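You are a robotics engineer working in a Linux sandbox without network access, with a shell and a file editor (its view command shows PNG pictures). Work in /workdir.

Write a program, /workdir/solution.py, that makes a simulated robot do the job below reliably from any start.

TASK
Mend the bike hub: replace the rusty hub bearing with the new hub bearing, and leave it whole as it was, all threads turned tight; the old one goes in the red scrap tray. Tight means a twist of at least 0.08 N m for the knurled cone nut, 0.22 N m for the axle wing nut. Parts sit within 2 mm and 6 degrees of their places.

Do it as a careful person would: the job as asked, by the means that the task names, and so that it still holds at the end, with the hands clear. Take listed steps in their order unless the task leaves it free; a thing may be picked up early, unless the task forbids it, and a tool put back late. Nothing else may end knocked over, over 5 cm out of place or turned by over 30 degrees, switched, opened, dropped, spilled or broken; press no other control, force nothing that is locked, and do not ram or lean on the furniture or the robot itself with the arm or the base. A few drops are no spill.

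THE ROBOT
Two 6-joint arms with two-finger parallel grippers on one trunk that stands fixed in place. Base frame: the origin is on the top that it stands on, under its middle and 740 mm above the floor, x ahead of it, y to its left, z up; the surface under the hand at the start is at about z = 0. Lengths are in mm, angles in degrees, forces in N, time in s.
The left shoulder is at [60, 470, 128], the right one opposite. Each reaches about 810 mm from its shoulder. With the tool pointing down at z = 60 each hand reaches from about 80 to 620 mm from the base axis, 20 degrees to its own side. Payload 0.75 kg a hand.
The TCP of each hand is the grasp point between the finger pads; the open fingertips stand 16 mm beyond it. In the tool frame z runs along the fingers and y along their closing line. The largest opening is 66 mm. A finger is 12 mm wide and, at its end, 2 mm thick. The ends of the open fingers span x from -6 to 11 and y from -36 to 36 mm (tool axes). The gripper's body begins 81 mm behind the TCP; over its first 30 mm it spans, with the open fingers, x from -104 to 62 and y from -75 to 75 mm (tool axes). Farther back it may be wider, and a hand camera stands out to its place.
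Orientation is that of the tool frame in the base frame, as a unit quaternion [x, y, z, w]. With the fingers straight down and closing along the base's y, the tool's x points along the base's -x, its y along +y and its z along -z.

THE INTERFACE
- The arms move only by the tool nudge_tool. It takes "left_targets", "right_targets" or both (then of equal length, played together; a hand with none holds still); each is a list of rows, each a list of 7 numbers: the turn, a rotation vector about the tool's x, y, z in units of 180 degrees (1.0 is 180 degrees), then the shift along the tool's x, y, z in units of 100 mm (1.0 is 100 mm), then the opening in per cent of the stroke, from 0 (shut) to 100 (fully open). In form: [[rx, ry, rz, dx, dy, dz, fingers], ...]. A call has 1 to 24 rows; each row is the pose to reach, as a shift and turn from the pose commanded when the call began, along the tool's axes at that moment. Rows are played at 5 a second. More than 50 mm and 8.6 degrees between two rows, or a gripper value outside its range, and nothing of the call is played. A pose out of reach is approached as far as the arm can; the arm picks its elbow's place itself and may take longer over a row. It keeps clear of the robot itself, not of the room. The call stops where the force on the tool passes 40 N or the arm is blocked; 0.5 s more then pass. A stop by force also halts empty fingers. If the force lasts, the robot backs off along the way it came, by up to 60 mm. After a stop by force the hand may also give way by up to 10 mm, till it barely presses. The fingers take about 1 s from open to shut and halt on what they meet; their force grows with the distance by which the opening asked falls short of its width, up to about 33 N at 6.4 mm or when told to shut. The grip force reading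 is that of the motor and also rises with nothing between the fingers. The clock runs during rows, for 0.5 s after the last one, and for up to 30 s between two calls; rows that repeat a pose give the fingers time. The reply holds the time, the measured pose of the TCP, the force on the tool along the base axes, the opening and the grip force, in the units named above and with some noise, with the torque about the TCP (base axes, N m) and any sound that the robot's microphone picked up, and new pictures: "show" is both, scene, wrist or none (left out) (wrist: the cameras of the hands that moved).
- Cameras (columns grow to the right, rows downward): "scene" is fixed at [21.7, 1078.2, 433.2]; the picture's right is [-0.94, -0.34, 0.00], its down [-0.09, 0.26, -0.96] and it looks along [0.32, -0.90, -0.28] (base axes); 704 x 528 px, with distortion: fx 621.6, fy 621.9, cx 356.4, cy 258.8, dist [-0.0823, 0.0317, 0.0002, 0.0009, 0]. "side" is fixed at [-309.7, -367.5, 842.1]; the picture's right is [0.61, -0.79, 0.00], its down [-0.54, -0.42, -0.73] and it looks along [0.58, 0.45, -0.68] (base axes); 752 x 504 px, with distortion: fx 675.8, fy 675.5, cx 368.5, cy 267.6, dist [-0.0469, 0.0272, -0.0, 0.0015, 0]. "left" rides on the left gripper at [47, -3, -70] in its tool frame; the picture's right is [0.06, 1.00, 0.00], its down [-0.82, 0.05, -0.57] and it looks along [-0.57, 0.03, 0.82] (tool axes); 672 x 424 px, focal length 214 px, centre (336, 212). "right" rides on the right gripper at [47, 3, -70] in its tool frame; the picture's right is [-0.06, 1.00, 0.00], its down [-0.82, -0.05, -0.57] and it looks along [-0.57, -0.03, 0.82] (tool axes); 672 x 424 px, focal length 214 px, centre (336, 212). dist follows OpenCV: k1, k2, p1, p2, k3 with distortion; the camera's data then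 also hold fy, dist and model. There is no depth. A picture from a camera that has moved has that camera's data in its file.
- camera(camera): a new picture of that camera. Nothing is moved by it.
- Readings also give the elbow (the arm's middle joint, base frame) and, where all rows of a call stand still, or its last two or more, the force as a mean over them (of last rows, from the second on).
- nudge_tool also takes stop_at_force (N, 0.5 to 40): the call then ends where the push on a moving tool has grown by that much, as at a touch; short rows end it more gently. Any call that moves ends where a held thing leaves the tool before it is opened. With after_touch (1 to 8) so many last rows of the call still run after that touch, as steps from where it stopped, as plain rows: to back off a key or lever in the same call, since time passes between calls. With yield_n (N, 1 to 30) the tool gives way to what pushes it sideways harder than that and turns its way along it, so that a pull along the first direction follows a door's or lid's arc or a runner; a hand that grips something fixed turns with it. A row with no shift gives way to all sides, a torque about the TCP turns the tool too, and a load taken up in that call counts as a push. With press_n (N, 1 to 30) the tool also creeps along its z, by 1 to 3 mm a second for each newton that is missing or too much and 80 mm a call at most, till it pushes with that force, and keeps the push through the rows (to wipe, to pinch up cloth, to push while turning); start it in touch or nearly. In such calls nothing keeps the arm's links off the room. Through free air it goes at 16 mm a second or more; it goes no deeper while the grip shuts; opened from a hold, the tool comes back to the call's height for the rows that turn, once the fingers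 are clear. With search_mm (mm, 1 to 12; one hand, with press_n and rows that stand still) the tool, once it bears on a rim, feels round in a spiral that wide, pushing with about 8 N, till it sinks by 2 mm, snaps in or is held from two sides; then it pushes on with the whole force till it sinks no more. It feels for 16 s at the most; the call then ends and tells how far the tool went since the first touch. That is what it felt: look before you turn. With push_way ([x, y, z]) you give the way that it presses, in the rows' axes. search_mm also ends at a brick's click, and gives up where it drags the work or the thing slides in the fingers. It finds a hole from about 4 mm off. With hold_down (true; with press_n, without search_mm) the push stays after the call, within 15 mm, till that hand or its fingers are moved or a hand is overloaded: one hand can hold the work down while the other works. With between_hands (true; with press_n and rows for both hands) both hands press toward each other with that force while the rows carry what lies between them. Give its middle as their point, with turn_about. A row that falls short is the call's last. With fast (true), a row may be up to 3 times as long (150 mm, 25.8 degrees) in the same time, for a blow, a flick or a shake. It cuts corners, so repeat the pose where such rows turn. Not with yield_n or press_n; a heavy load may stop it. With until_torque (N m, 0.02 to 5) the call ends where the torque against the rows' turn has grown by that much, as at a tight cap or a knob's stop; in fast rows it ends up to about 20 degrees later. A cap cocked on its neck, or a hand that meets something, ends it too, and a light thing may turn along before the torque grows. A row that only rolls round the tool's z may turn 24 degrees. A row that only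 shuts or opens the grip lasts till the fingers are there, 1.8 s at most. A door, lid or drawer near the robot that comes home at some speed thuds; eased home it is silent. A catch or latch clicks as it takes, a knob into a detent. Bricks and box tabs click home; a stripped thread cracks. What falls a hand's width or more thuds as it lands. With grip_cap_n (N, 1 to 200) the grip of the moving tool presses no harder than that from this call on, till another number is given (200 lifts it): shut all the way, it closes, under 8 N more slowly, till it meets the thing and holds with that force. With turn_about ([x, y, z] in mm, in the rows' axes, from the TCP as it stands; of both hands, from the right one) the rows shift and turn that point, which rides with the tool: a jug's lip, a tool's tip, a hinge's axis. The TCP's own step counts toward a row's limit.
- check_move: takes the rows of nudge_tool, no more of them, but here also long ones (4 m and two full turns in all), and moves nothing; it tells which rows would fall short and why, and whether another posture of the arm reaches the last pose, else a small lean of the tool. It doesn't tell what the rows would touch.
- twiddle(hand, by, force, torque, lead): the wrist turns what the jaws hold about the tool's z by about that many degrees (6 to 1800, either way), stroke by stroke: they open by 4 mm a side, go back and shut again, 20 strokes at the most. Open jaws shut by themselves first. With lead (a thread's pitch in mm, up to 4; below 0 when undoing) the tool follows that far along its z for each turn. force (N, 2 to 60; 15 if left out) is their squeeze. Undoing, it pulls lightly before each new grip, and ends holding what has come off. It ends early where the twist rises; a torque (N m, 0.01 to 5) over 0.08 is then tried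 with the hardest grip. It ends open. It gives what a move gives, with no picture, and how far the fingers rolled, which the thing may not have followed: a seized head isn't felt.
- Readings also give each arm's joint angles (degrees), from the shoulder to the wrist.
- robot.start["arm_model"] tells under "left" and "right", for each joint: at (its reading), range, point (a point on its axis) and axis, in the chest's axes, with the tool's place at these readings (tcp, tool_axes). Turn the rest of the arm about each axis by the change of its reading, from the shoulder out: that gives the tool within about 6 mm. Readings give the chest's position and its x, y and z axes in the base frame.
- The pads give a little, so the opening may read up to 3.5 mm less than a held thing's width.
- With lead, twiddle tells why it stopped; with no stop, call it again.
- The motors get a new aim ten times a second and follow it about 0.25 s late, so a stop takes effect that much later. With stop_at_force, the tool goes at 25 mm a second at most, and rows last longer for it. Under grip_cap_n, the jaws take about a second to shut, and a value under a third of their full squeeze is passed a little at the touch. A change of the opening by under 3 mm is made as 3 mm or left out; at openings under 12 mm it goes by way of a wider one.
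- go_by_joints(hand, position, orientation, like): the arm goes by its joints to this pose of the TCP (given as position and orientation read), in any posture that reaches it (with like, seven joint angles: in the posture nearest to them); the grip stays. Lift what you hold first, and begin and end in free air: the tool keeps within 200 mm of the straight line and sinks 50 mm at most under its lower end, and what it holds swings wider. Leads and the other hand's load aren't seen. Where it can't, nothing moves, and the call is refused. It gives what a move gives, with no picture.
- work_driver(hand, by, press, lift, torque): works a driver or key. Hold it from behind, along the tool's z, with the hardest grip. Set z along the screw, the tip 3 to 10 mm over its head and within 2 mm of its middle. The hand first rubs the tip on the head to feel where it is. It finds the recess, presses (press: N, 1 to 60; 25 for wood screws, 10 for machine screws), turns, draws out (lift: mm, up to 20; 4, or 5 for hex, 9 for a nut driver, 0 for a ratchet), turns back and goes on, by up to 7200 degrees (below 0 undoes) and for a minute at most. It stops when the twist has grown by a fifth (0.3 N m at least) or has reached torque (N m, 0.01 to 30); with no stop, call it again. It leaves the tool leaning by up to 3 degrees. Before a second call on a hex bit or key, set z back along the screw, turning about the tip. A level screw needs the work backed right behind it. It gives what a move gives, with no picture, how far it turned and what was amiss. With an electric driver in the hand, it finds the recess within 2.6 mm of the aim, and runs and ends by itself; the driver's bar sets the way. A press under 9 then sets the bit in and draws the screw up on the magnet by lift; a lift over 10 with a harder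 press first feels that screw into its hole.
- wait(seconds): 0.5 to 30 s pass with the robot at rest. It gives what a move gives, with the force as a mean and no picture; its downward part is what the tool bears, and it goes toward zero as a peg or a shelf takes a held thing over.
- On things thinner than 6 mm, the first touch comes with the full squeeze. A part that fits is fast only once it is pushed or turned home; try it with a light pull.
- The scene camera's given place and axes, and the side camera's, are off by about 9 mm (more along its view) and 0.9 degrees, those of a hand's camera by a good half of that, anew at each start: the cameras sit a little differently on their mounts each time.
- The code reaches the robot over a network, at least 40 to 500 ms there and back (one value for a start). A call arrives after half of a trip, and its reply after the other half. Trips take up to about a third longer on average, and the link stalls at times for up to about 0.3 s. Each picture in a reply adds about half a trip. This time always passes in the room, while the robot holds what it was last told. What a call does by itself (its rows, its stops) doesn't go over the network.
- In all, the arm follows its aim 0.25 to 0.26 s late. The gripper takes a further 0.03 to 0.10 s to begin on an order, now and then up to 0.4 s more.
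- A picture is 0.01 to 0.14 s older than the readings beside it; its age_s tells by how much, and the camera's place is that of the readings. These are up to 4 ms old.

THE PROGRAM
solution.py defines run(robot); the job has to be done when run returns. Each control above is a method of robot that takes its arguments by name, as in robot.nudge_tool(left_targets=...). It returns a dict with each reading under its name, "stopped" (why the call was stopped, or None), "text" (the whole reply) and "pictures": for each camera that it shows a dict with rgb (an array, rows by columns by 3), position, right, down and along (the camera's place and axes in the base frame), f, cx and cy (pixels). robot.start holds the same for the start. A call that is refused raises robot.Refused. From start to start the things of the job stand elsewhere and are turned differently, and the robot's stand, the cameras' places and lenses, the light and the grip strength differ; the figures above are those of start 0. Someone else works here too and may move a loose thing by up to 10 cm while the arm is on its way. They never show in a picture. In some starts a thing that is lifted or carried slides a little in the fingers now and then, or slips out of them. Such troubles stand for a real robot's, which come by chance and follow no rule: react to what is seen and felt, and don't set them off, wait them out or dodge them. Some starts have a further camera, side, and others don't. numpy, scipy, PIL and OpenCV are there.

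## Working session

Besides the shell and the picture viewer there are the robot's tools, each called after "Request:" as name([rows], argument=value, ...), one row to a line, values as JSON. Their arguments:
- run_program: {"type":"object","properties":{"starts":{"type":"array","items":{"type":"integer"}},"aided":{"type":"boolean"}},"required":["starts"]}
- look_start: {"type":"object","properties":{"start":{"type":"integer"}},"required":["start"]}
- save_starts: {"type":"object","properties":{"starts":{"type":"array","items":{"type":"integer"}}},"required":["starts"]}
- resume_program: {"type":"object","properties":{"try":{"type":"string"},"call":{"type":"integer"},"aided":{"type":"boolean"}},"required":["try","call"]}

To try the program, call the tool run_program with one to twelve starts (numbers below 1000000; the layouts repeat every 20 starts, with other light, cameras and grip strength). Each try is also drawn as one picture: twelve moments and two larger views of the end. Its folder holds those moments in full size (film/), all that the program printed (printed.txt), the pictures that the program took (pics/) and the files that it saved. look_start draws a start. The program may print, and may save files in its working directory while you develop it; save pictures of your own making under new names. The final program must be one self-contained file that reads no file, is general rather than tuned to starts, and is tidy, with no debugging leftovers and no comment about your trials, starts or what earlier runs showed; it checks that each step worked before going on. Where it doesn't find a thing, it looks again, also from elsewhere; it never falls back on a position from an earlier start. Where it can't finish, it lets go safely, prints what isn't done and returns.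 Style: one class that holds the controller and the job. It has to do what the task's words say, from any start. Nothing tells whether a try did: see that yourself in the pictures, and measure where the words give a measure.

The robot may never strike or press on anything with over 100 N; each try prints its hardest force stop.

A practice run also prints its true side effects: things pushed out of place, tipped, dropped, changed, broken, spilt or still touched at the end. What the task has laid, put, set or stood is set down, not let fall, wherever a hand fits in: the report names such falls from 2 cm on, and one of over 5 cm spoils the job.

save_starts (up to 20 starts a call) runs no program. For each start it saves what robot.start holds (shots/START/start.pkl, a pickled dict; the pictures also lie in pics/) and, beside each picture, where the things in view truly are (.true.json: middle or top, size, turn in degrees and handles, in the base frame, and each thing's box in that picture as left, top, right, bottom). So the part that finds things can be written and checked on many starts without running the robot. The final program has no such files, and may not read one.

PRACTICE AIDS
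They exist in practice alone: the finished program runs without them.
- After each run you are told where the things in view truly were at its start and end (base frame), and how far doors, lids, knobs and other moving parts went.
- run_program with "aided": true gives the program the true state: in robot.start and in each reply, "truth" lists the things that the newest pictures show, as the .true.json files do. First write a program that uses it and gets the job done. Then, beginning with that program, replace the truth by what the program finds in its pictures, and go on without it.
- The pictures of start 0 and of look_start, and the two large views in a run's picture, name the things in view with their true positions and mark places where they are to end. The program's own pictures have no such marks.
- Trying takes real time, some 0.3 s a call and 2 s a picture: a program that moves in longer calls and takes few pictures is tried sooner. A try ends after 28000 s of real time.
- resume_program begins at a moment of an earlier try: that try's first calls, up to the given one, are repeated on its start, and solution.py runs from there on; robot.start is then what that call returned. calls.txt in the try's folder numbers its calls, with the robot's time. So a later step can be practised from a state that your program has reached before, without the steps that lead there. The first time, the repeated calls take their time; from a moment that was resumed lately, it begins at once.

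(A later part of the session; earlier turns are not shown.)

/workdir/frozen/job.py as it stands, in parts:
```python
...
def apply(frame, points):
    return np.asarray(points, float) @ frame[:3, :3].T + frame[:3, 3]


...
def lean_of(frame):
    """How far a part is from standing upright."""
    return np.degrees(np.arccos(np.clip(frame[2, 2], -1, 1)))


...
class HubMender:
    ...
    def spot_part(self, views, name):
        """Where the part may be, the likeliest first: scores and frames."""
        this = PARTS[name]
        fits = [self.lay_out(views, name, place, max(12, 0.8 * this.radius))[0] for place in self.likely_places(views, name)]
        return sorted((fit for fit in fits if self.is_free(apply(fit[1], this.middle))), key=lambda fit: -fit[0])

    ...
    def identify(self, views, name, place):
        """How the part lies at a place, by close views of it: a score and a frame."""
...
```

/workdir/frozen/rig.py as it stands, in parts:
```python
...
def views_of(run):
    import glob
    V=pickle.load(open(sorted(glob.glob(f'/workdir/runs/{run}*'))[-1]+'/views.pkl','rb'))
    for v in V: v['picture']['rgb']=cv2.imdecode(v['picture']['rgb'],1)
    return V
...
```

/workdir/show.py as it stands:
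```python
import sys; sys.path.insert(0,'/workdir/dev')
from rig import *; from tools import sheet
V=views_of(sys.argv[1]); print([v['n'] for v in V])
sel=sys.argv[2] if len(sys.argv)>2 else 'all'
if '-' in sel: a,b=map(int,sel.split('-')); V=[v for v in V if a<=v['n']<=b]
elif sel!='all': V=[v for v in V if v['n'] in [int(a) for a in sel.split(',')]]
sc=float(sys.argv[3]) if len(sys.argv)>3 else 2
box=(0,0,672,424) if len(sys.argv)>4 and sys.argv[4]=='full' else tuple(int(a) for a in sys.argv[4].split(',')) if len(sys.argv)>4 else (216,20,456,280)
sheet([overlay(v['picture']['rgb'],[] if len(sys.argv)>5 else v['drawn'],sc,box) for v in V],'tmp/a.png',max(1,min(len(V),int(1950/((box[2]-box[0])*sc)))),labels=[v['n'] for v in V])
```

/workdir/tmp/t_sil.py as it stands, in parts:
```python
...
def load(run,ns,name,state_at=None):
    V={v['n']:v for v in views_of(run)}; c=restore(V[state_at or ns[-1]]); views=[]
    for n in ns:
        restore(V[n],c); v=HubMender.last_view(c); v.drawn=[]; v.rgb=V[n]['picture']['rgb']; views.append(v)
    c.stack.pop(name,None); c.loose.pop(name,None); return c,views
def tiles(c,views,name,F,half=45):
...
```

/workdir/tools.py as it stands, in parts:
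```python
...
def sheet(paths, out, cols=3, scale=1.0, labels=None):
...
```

Request:
run_program(starts=[1,4,7,8,10,12,15,18,9], aided=true)

```text
start 1: the program ran to its end; ended at 580 s after 436 calls; force stops 0; side effects: bh sprocket is still touched; picture: runs/039_start1/film.png
truly, at the start (base frame, mm): new hub bearing middle [220.0, 123.0, 5.0], turned -85.0 degrees; flanged hub shell middle [160.0, 150.0, 93.0], turned -90.0 degrees; three-lug sprocket middle [160.0, 150.0, 123.0], turned -90.0 degrees; axle spacer middle [160.0, 150.0, 150.0], turned -90.0 degrees; knurled cone nut middle [160.0, 150.0, 137.0], turned -90.0 degrees; axle wing nut middle [160.0, 150.0, 166.0], turned -90.0 degrees; scrap top [176.0, -57.0, 4.0], turned -31.0 degrees; bike hub leaflet middle [341.0, 518.0, 133.0], turned -97.0 degrees; chain oil bottle middle [580.0, -390.0, 80.0], turned -106.0 degrees
truly, at the end (base frame, mm): 
FAILED 436 the fingers missed the hub shell

start 4: the program ran to its end; ended at 670 s after 390 calls; force stops 0; side effects: bh rusty was dropped, not set down; bh sprocket was dropped, not set down; bh cone was dropped, not set down; bh shell was dropped, not set down; picture: runs/039_start4/film.png
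truly, at the start (base frame, mm): new hub bearing middle [256.0, 60.0, 5.0], turned -172.0 degrees; flanged hub shell middle [210.0, 150.0, 93.0], turned -90.0 degrees; three-lug sprocket middle [210.0, 150.0, 123.0], turned -90.0 degrees; axle spacer middle [210.0, 150.0, 150.0], turned -90.0 degrees; knurled cone nut middle [210.0, 150.0, 137.0], turned -90.0 degrees; axle wing nut middle [210.0, 150.0, 166.0], turned -90.0 degrees; scrap top [205.0, -140.0, 4.0], turned -90.0 degrees; bike hub leaflet middle [453.0, 358.0, 133.0], turned -88.0 degrees; chain oil bottle middle [630.0, -390.0, 80.0], turned -106.0 degrees
truly, at the end (base frame, mm): new hub bearing middle [253.0, 61.0, 5.0], turned 177.0 degrees; flanged hub shell middle [214.0, -170.0, 37.0], turned -170.0 degrees; three-lug sprocket middle [-48.0, 295.0, 6.0], turned 174.0 degrees; axle spacer middle [243.0, 261.0, 11.0], turned -16.0 degrees; knurled cone nut middle [205.0, 235.0, 8.0], turned -91.0 degrees; axle wing nut middle [140.0, 179.0, 7.0], turned 18.0 degrees; rusty hub bearing middle [154.0, 117.0, 5.0], turned 142.0 degrees; scrap top [206.0, -144.0, 4.0], turned -94.0 degrees; red scrap tray middle [206.0, -144.0, 13.0], turned -94.0 degrees; bike hub leaflet middle [453.0, 358.0, 133.0], turned -88.0 degrees; chain oil bottle middle [630.0, -390.0, 80.0], turned -106.0 degrees
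done

start 7: the program ran to its end; ended at 463 s after 323 calls; force stops 0; side effects: none; picture: runs/039_start7/film.png
truly, at the start (base frame, mm): new hub bearing middle [268.0, 112.0, 5.0], turned -43.0 degrees; flanged hub shell middle [210.0, 150.0, 93.0], turned -90.0 degrees; three-lug sprocket middle [210.0, 150.0, 123.0], turned -90.0 degrees; axle spacer middle [210.0, 150.0, 150.0], turned -90.0 degrees; knurled cone nut middle [210.0, 150.0, 137.0], turned -90.0 degrees; axle wing nut middle [210.0, 150.0, 166.0], turned -90.0 degrees; scrap top [205.0, -140.0, 4.0], turned -90.0 degrees; chain oil bottle middle [630.0, -390.0, 80.0], turned -106.0 degrees; bike hub leaflet middle [366.0, 538.0, 133.0], turned -100.0 degrees
truly, at the end (base frame, mm): new hub bearing middle [268.0, 112.0, 5.0], turned -43.0 degrees; flanged hub shell middle [210.0, 150.0, 93.0], turned -90.0 degrees; three-lug sprocket middle [210.0, 150.0, 123.0], turned -90.0 degrees; axle spacer middle [187.0, 256.0, 6.0], turned -63.0 degrees; knurled cone nut middle [210.0, 150.0, 143.0], turned -5.0 degrees; axle wing nut middle [56.0, 60.0, 7.0], turned -14.0 degrees; scrap top [205.0, -140.0, 4.0], turned -90.0 degrees; red scrap tray middle [205.0, -140.0, 13.0], turned -90.0 degrees; chain oil bottle middle [630.0, -390.0, 80.0], turned -106.0 degrees
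done

start 8: the program ran to its end; ended at 177 s after 96 calls; force stops 0; side effects: none; picture: runs/039_start8/film.png
truly, at the start (base frame, mm): new hub bearing middle [173.0, 15.0, 5.0], turned 57.0 degrees; flanged hub shell middle [210.0, 150.0, 93.0], turned -90.0 degrees; three-lug sprocket middle [210.0, 150.0, 123.0], turned -90.0 degrees; axle spacer middle [210.0, 150.0, 150.0], turned -90.0 degrees; knurled cone nut middle [210.0, 150.0, 137.0], turned -90.0 degrees; axle wing nut middle [210.0, 150.0, 166.0], turned -90.0 degrees; scrap top [205.0, -140.0, 4.0], turned -90.0 degrees; bike hub leaflet middle [419.0, 511.0, 133.0], turned -98.0 degrees; chain oil bottle middle [630.0, -390.0, 80.0], turned -106.0 degrees
truly, at the end (base frame, mm): new hub bearing middle [173.0, 15.0, 5.0], turned 57.0 degrees; flanged hub shell middle [210.0, 150.0, 93.0], turned -90.0 degrees; three-lug sprocket middle [210.0, 150.0, 123.0], turned -90.0 degrees; axle spacer middle [210.0, 150.0, 150.0], turned -90.0 degrees; knurled cone nut middle [210.0, 150.0, 137.0], turned -90.0 degrees; axle wing nut middle [16.0, 228.0, 10.0], turned 39.0 degrees; scrap top [205.0, -140.0, 4.0], turned -90.0 degrees; red scrap tray middle [205.0, -140.0, 13.0], turned -90.0 degrees; chain oil bottle middle [630.0, -390.0, 80.0], turned -106.0 degrees; bike hub leaflet middle [419.0, 511.0, 133.0], turned -98.0 degrees
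FAILED 96 stopped in row 7 (left hand): the held thing left the tool; the commanded pose is now the measured one

start 10: the program ran to its end; ended at 474 s after 218 calls; force stops 0; side effects: none; picture: runs/039_start10/film.png
truly, at the start (base frame, mm): new hub bearing middle [368.0, 67.0, 5.0], turned 130.0 degrees; flanged hub shell middle [260.0, 150.0, 93.0], turned -90.0 degrees; three-lug sprocket middle [260.0, 150.0, 123.0], turned -90.0 degrees; axle spacer middle [260.0, 150.0, 150.0], turned -90.0 degrees; knurled cone nut middle [260.0, 150.0, 137.0], turned -90.0 degrees; axle wing nut middle [260.0, 150.0, 166.0], turned -90.0 degrees; scrap top [255.0, -140.0, 4.0], turned -90.0 degrees; bike hub leaflet middle [449.0, 519.0, 133.0], turned -89.0 degrees
truly, at the end (base frame, mm): new hub bearing middle [368.0, 67.0, 5.0], turned 130.0 degrees; flanged hub shell middle [260.0, 150.0, 93.0], turned -90.0 degrees; three-lug sprocket middle [254.0, 146.0, 129.0], turned -92.0 degrees; axle spacer middle [47.0, 357.0, 11.0], turned 147.0 degrees; knurled cone nut middle [303.0, 151.0, 14.0], turned -50.0 degrees; axle wing nut middle [197.0, 197.0, 7.0], turned 18.0 degrees; scrap top [255.0, -140.0, 4.0], turned -90.0 degrees; red scrap tray middle [255.0, -140.0, 13.0], turned -90.0 degrees; bike hub leaflet middle [449.0, 519.0, 133.0], turned -89.0 degrees
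done

start 12: the program ran to its end; ended at 653 s after 409 calls; force stops 0; side effects: bh shell was dropped, not set down; bh sprocket was dropped, not set down; bh cone was dropped, not set down; picture: runs/039_start12/film.png
truly, at the start (base frame, mm): new hub bearing middle [214.0, 185.0, 5.0], turned -45.0 degrees; flanged hub shell middle [260.0, 100.0, 93.0], turned -90.0 degrees; three-lug sprocket middle [260.0, 100.0, 123.0], turned -90.0 degrees; axle spacer middle [260.0, 100.0, 150.0], turned -90.0 degrees; knurled cone nut middle [260.0, 100.0, 137.0], turned -90.0 degrees; axle wing nut middle [260.0, 100.0, 166.0], turned -90.0 degrees; scrap top [255.0, -190.0, 4.0], turned -90.0 degrees; bike hub leaflet middle [508.0, 402.0, 133.0], turned -94.0 degrees; red scrap tray middle [255.0, -190.0, 13.0], turned -90.0 degrees
truly, at the end (base frame, mm): 
done

start 15: the program ran to its end; ended at 477 s after 223 calls; force stops 0; side effects: none; picture: runs/039_start15/film.png
truly, at the start (base frame, mm): new hub bearing middle [140.0, 144.0, 5.0], turned 88.0 degrees; flanged hub shell middle [210.0, 50.0, 93.0], turned -90.0 degrees; three-lug sprocket middle [210.0, 50.0, 123.0], turned -90.0 degrees; axle spacer middle [210.0, 50.0, 150.0], turned -90.0 degrees; knurled cone nut middle [210.0, 50.0, 137.0], turned -90.0 degrees; axle wing nut middle [210.0, 50.0, 166.0], turned -90.0 degrees; scrap top [156.0, -177.0, 4.0], turned -72.0 degrees; red scrap tray middle [156.0, -177.0, 13.0], turned -72.0 degrees; bike hub leaflet middle [483.0, 245.0, 133.0], turned -86.0 degrees
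truly, at the end (base frame, mm): new hub bearing middle [140.0, 144.0, 5.0], turned 88.0 degrees; flanged hub shell middle [210.0, 50.0, 93.0], turned -90.0 degrees; three-lug sprocket middle [204.0, 54.0, 131.0], turned -94.0 degrees; axle spacer middle [258.0, 114.0, 6.0], turned -71.0 degrees; knurled cone nut middle [261.0, 90.0, 14.0], turned 164.0 degrees; axle wing nut middle [284.0, 55.0, 7.0], turned 9.0 degrees; scrap top [156.0, -177.0, 4.0], turned -72.0 degrees; red scrap tray middle [156.0, -177.0, 13.0], turned -72.0 degrees; bike hub leaflet middle [483.0, 245.0, 133.0], turned -86.0 degrees; chain oil bottle middle [630.0, -490.0, 80.0], turned -106.0 degrees
done

start 18: the program ran to its end; ended at 447 s after 211 calls; force stops 0; side effects: none; picture: runs/039_start18/film.png
truly, at the start (base frame, mm): new hub bearing middle [334.0, -13.0, 5.0], turned -130.0 degrees; flanged hub shell middle [260.0, 100.0, 93.0], turned -90.0 degrees; three-lug sprocket middle [260.0, 100.0, 123.0], turned -90.0 degrees; axle spacer middle [260.0, 100.0, 150.0], turned -90.0 degrees; knurled cone nut middle [260.0, 100.0, 137.0], turned -90.0 degrees; axle wing nut middle [260.0, 100.0, 166.0], turned -90.0 degrees; scrap top [255.0, -190.0, 4.0], turned -90.0 degrees; red scrap tray middle [255.0, -190.0, 13.0], turned -90.0 degrees; bike hub leaflet middle [596.0, 278.0, 133.0], turned -93.0 degrees
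truly, at the end (base frame, mm): new hub bearing middle [334.0, -13.0, 5.0], turned -130.0 degrees; flanged hub shell middle [260.0, 100.0, 93.0], turned -89.0 degrees; three-lug sprocket middle [258.0, 105.0, 130.0], turned -106.0 degrees; axle spacer middle [477.0, 123.0, 6.0], turned 64.0 degrees; knurled cone nut middle [362.0, 162.0, 8.0], turned 26.0 degrees; axle wing nut middle [492.0, -53.0, 7.0], turned 31.0 degrees; scrap top [255.0, -190.0, 4.0], turned -90.0 degrees; red scrap tray middle [255.0, -190.0, 13.0], turned -90.0 degrees; bike hub leaflet middle [596.0, 278.0, 133.0], turned -93.0 degrees
done

start 9: the program ran to its end; ended at 716 s after 372 calls; force stops 0; side effects: bh rusty on the floor; bh rusty was dropped, not set down; bh shell was dropped, not set down; bh sprocket was dropped, not set down; bh cone was dropped, not set down; picture: runs/039_start9/film.png
truly, at the start (base frame, mm): new hub bearing middle [109.0, 130.0, 5.0], turned 117.0 degrees; flanged hub shell middle [160.0, 100.0, 93.0], turned -90.0 degrees; three-lug sprocket middle [160.0, 100.0, 123.0], turned -90.0 degrees; axle spacer middle [160.0, 100.0, 150.0], turned -90.0 degrees; knurled cone nut middle [160.0, 100.0, 137.0], turned -90.0 degrees; axle wing nut middle [160.0, 100.0, 166.0], turned -90.0 degrees; scrap top [155.0, -190.0, 4.0], turned -90.0 degrees; bike hub leaflet middle [422.0, 381.0, 133.0], turned -104.0 degrees; chain oil bottle middle [580.0, -440.0, 80.0], turned -106.0 degrees; axle grease tin middle [600.0, -320.0, 40.0], turned -107.0 degrees; red scrap tray middle [155.0, -190.0, 13.0], turned -90.0 degrees
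truly, at the end (base frame, mm): new hub bearing middle [86.0, 125.0, 5.0], turned -142.0 degrees; flanged hub shell middle [458.0, -334.0, 28.0], turned 33.0 degrees; three-lug sprocket middle [97.0, 257.0, 6.0], turned -92.0 degrees; axle spacer middle [0.0, -201.0, 11.0], turned 149.0 degrees; knurled cone nut middle [240.0, 75.0, 8.0], turned -101.0 degrees; axle wing nut middle [176.0, 176.0, 10.0], turned 154.0 degrees; scrap top [155.0, -190.0, 4.0], turned -90.0 degrees; red scrap tray middle [155.0, -190.0, 13.0], turned -90.0 degrees; chain oil bottle middle [580.0, -440.0, 80.0], turned -106.0 degrees; bike hub leaflet middle [422.0, 381.0, 133.0], turned -104.0 degrees; axle grease tin middle [600.0, -320.0, 40.0], turned -107.0 degrees
done
```

```bash
cd /workdir; cat > tmp/t_drop.py <<'EOF'
import sys,glob; sys.path.insert(0,'/workdir/tmp')
from t_sil import *
from multiprocessing import Pool
def job_(a):
    run,r,pic=a; name=r['name']; out=f"{run[4:]:8s}{name:9s} true {np.round(r['place']).astype(int).tolist()} t{r['truth'].get('tilt')} |"; T=[]
    c,views=load(run,r['far'],name,state_at=(r['close'] or r['far'])[-1]); c.quiet=True; t=time.time()
    fits=c.spot_part(views,name); P=[apply(f,PARTS[name].middle) for _,f in fits]; d=[np.linalg.norm((p-r['place'])[:2]) for p in P]
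    k=[i for i in range(len(fits)) if d[i]<22]
    out+=f" far({len(views)}) rank {k[0] if k else '-'} {fits[k[0]][0] if k else 0:.2f} false {max([fits[i][0] for i in range(len(fits)) if i not in k]+[0]):.2f} {time.time()-t:.0f}s |"
    if r['close']:
        c,views=load(run,r['close'],name); c.quiet=True; s,f=c.identify(views,name,P[k[0]] if k else r['place'])
        out+=f" close({len(views)}) {s:.2f} lean {lean_of(f):.0f} err {np.round(apply(f,PARTS[name].middle)-r['place']).astype(int).tolist()}"
        if pic: T=tiles(c,views[:2],name,f,int(25+PARTS[name].radius*1.6))
    return out,T
if __name__=='__main__':
    A=[(p.split('/')[1],r,len(sys.argv)>2) for p in sorted(glob.glob('runs/0*/drops.pkl')) for r in pickle.load(open(p,'rb'))]
    if len(sys.argv)>1 and sys.argv[1]!='all': A=[a for a in A if any(w==a[1]['name'] or w==a[0][4:]+a[1]['name'] for w in sys.argv[1].split(','))]
    A.sort(key=lambda a:a[1]['name']); T=[]
    cv2.setNumThreads(1)
    for o,t in Pool(2).imap(job_,A): print(o); T+=t
    if T: sheet(T,'tmp/a.png',8)
EOF
OMP_NUM_THREADS=1 OPENBLAS_NUM_THREADS=1 python3 tmp/t_drop.py all; grep -h "LOST\|TROUBLE" runs/039_*/notes.txt | cut -c1-100
```

```text
start10 cone      true [299, 152, 14] t153 | far(3) rank 0 0.51 false 0.10 3s | close(3) 0.04 lean 180 err [3, 0, -6]
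start15 cone      true [259, 88, 14] t151 | far(3) rank 0 0.44 false 0.03 4s | close(3) 0.37 lean 111 err [7, 2, 3]
start18 cone      true [365, 159, 8] t0 | far(3) rank 0 0.52 false 0.16 3s | close(3) 0.88 lean 0 err [-1, 2, 0]
start4  cone      true [196, 230, 8] t0 | far(3) rank 0 0.65 false 0.17 3s | close(3) 0.83 lean 0 err [1, 0, 1]
start7  cone      true [207, 149, 143] t0 | far(3) rank 0 0.58 false 0.10 3s | close(3) 0.71 lean 0 err [0, 0, 0]
start9  cone      true [254, 82, 8] t0 | far(3) rank 0 0.70 false 0.04 3s | close(3) 0.89 lean 0 err [3, 2, 0]
start4  new       true [244, 56, 5] t0 | far(3) rank 0 0.64 false 0.14 2s | close(3) 0.77 lean 0 err [0, 0, -1]
start9  new       true [100, 132, 5] t180 | far(3) rank 0 0.67 false 0.18 2s | close(3) 0.75 lean 0 err [0, -3, 0]
start4  old       true [145, 112, 5] t180 | far(3) rank 0 0.65 false 0.31 2s | close(3) 0.74 lean 0 err [-2, -1, 0]
start4  shell     true [205, -175, 37] t123 | far(3) rank 0 0.35 false 0.19 4s | close(1) 0.31 lean 90 err [2, 1, -5]
start9  shell     true [472, -327, 28] t90 | far(3) rank - 0.00 false 0.10 4s |
[255] TROUBLE cone a pose is out of reach
[337] LOST cone
[368] LOST sprocket
[370] TROUBLE shell the hub shell is not on the axle as expected
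[376] TROUBLE shell the hub shell is not on the axle as expected
[392] TROUBLE shell the fingers missed the hub shell
[398] TROUBLE shell the hub shell is not on the axle as expected
[409] TROUBLE shell the fingers missed the hub shell
[415] TROUBLE shell the hub shell is not on the axle as expected
[425] TROUBLE shell the fingers missed the hub shell
[436] TROUBLE shell the fingers missed the hub shell
[184] LOST spacer
[266] LOST cone
[300] LOST sprocket
[335] LOST shell
[375] LOST old
[409] LOST new
[224] TROUBLE sprocket stopped in row 6 (left hand): the held thing left the tool; the commanded pos
[223] TROUBLE spacer stopped in row 7 (left hand): the held thing left the tool; the commanded pose 
[254] TROUBLE old stopped in row 4 (left hand): the held thing left the tool; the commanded pose is 
[260] TROUBLE old the rusty bearing is not on the axle as expected
[299] LOST oldmultiprocessing.pool.RemoteTraceback: 
"""
Traceback (most recent call last):
  File "/workdir/tmp/t_drop.py", line 6, in job_
    c,views=load(run,r['far'],name,state_at=(r['close'] or r['far'])[-1]); c.quiet=True; t=time.time()
            ~~~~^^^^^^^^^^^^^^^^^^^^^^^^^^^^^^^^^^^^^^^^^^^^^^^^^^^^^^^^^
  File "/workdir/tmp/t_sil.py", line 4, in load
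    V={v['n']:v for v in views_of(run)}; c=restore(V[state_at or ns[-1]]); views=[]
                                                   ~^^^^^^^^^^^^^^^^^^^^
KeyError: 246
"""

The above exception was the direct cause of the following exception:

Traceback (most recent call last):
  File "/workdir/tmp/t_drop.py", line 20, in <module>
    for o,t in Pool(2).imap(job_,A): print(o); T+=t
               ~~~~~~~~~~~~^^^^^^^^
KeyError: 246
```

```bash
cd /workdir; sed -i "s#sorted(glob.glob(f'/workdir/runs/{run}\*'))\[-1\]#sorted(glob.glob(f'/workdir/runs/{run}*'),key=len)[0]#" dev/rig.py; grep -n "glob" dev/rig.py show.py; OMP_NUM_THREADS=1 OPENBLAS_NUM_THREADS=1 python3 tmp/t_drop.py spacer,sprocket,wing; python3 -c "
import cv2,numpy as np
a=cv2.imread('runs/039_start12/film.png'); b=cv2.imread('runs/039_start1/film.png'); cv2.imwrite('tmp/b.png',np.vstack([a[400:],b[600:]]))"
```

```text
dev/rig.py:58:    import glob
dev/rig.py:59:    V=pickle.load(open(sorted(glob.glob(f'/workdir/runs/{run}*'),key=len)[0]+'/views.pkl','rb'))
start1  spacer    true [-1, 156, 6] t180 | far(3) rank 0 0.58 false 0.35 2s | close(2) 0.76 lean 0 err [-1, -2, 1]
start10 spacer    true [43, 358, 11] t90 | far(3) rank - 0.00 false 0.42 2s | close(1) 0.46 lean 90 err [2, -1, 0]
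start15 spacer    true [252, 124, 6] t0 | far(3) rank 0 0.41 false 0.28 2s | close(3) 0.75 lean 0 err [1, 1, 0]
start18 spacer    true [480, 120, 6] t0 | far(3) rank - 0.00 false 0.26 2s | close(2) 0.72 lean 0 err [-2, 3, 0]
start4  spacer    true [234, 256, 11] t90 | far(3) rank 0 0.48 false 0.31 2s | close(3) 0.54 lean 90 err [1, 0, 0]
start7  spacer    true [184, 255, 6] t0 | far(3) rank 0 0.48 false 0.31 2s | close(3) 0.66 lean 0 err [0, 0, 0]
start9  spacer    true [14, -194, 11] t90 | far(3) rank - 0.00 false 0.34 2s | close(1) 0.55 lean 90 err [8, 2, 0]
start10 sprocket  true [250, 147, 129] t26 | far(3) rank 0 0.14 false 0.05 3s | close(3) 0.17 lean 40 err [0, -5, -1]
start15 sprocket  true [202, 52, 131] t29 | far(3) rank 0 0.23 false 0.00 3s | close(3) 0.24 lean 37 err [-2, -1, -2]
start18 sprocket  true [261, 102, 130] t23 | far(3) rank 0 0.25 false 0.00 3s | close(3) 0.24 lean 27 err [0, 2, -3]
start4  sprocket  true [-57, 290, 6] t180 | far(3) rank 0 0.36 false 0.17 3s | close(2) 0.41 lean 180 err [1, 1, 0]
start9  sprocket  true [111, 264, 6] t0 | far(3) rank 0 0.47 false 0.26 3s | close(3) 0.57 lean 0 err [-3, -5, 2]
start1  wing      true [273, 184, 10] t0 | far(3) rank - 0.00 false 0.32 5s | close(3) 0.55 lean 0 err [0, -1, 0]
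start10 wing      true [189, 209, 7] t120 | far(3) rank - 0.00 false 0.18 6s | close(3) 0.38 lean 98 err [2, 1, 1]
start12 wing      true [165, 54, 10] t0 | far(3) rank 0 0.58 false 0.37 6s | close(3) 0.60 lean 0 err [1, 0, -1]
start15 wing      true [282, 53, 7] t120 | far(3) rank 0 0.38 false 0.11 5s | close(3) 0.41 lean 98 err [0, 0, 1]
start18 wing      true [495, -56, 7] t120 | far(3) rank 2 0.28 false 0.43 5s | close(1) 0.37 lean 49 err [-10, 15, 6]
start4  wing      true [131, 174, 7] t98 | far(3) rank 0 0.58 false 0.27 5s | close(3) 0.49 lean 98 err [-1, -1, 1]
start7  wing      true [53, 59, 7] t98 | far(3) rank 0 0.41 false 0.23 5s | close(2) 0.39 lean 98 err [0, 0, 1]
start9  wing      true [190, 183, 10] t0 | far(3) rank 0 0.37 false 0.10 5s | close(3) 0.51 lean 0 err [-1, 0, 0]
```

View /workdir/tmp/b.png

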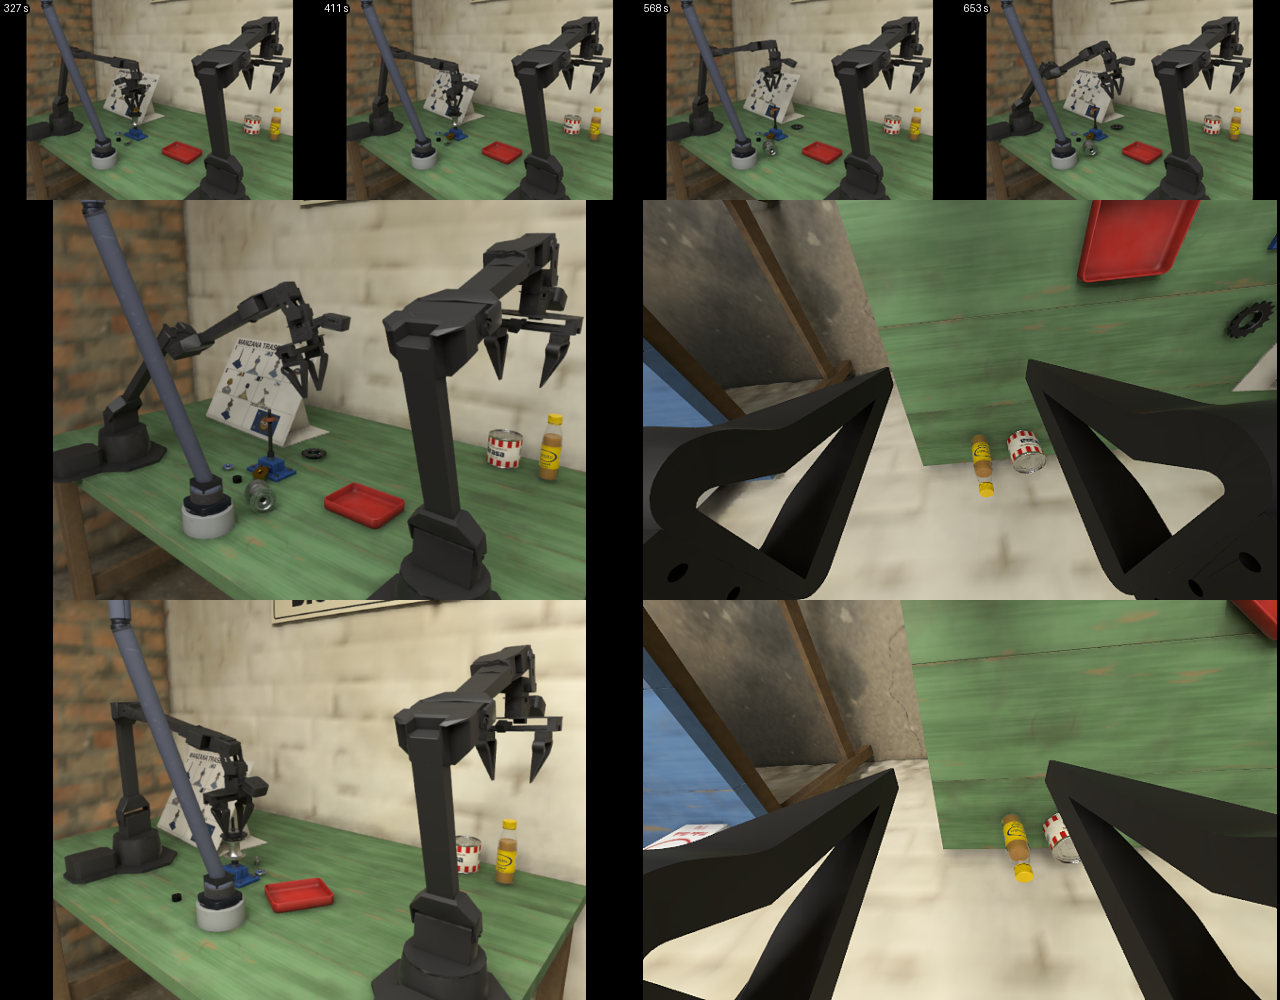

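```bash
cd /workdir; grep -H "left the tool" runs/0[23]*/trace.txt | sed "s/runs.//; s/.trace.txt//; s/w=[0-9]* //; s/F=.*gap/gap/; s/q=.*stopped in//; s/(left hand).*//" | cut -c1-150; OMP_NUM_THREADS=1 OPENBLAS_NUM_THREADS=1 python3 tmp/t_drop.py start10cone,start15cone,start4shell,start10sprocket,start15sprocket,start18sprocket,start18wing,start10wing pic >/dev/null
```

```text
028_start0:227 nudge_tool t=391.7 {'left_targets': 24} p=[260.3, 103.6, 97.5] gap=9.6,32.9  row 6 
028_start14:93 nudge_tool t=182.4 {'left_targets': 7} p=[261.4, 98.9, 205.7] gap=0.0,19.7  row 7 
028_start6:217 nudge_tool t=373.3 {'left_targets': 24} p=[209.8, 58.7, 93.9] gap=9.5,32.9  row 7 
031_start0:521 nudge_tool t=951.4 {'left_targets': 3} p=[254.1, 92.2, 191.3] gap=0.0,24.9  row 3 
032_start11:80 nudge_tool t=162.5 {'left_targets': 4} p=[162.1, 155.4, 194.8] gap=0.0,26.0  row 4 
032_start14:180 nudge_tool t=344.5 {'left_targets': 14} p=[143.9, 118.2, 220.4] gap=0.0,20.9  row 5 
032_start19:162 nudge_tool t=297.0 {'left_targets': 24} p=[246.6, 79.4, 220.8] gap=0.0,24.8  row 4 
032_start3:193 nudge_tool t=343.4 {'left_targets': 24} p=[145.8, 94.7, 103.1] gap=9.4,33.2  row 9 
032_start3:210 nudge_tool t=373.7 {'left_targets': 20} p=[156.1, 90.6, 154.5] gap=9.1,32.9  row 13 
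032_start3:469 nudge_tool t=802.3 {'left_targets': 1, 'show': 'wrist'} p=[156.8, 94.0, 197.3] gap=0.0,26.2  row 1 
032_start6:223 nudge_tool t=384.2 {'left_targets': 24} p=[211.3, 57.1, 96.2] gap=9.5,33.2  row 10 
032_start6:235 nudge_tool t=406.1 {'left_targets': 24} p=[215.3, 52.3, 109.7] gap=9.5,32.6  row 12 
036_start6:233 nudge_tool t=407.5 {'left_targets': 3} p=[214.7, 52.3, 123.3] gap=9.5,32.8  row 3 
037_start16:81 nudge_tool t=148.7 {'left_targets': 4} p=[142.7, 190.0, 209.7] gap=0.0,25.8  row 3 
037_start17:109 nudge_tool t=219.4 {'left_targets': 7} p=[219.0, 206.2, 198.6] gap=0.0,24.9  row 6 
037_start6:347 nudge_tool t=453.7 {'left_targets': 17} p=[211.6, 55.9, 102.2] gap=9.7,33.0  row 8 
038_start0:90 nudge_tool t=160.5 {'left_targets': 4} p=[254.7, 91.4, 193.7] gap=0.0,26.2  row 4 
038_start5:71 nudge_tool t=154.3 {'left_targets': 4} p=[255.3, 196.5, 198.0] gap=0.0,23.2  row 4 
039_start1:80 nudge_tool t=140.0 {'left_targets': 3} p=[170.4, 153.9, 191.1] gap=0.0,26.0  row 3 
039_start4:69 nudge_tool t=132.6 {'left_targets': 4} p=[211.6, 139.5, 190.4] gap=0.0,19.1  row 4 
039_start4:224 nudge_tool t=415.0 {'left_targets': 11} p=[211.3, 136.9, 169.0] gap=7.6,31.6  row 6 
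039_start7:223 nudge_tool t=244.1 {'left_targets': 7} p=[208.0, 143.8, 209.7] gap=0.0,24.3  row 7 
039_start8:96 nudge_tool t=176.6 {'left_targets': 7} p=[192.1, 160.3, 216.7] gap=0.0,26.0  row 7 
039_start9:254 nudge_tool t=561.8 {'left_targets': 7} p=[160.1, 121.9, 162.6] gap=7.6,26.4  row 4 
```

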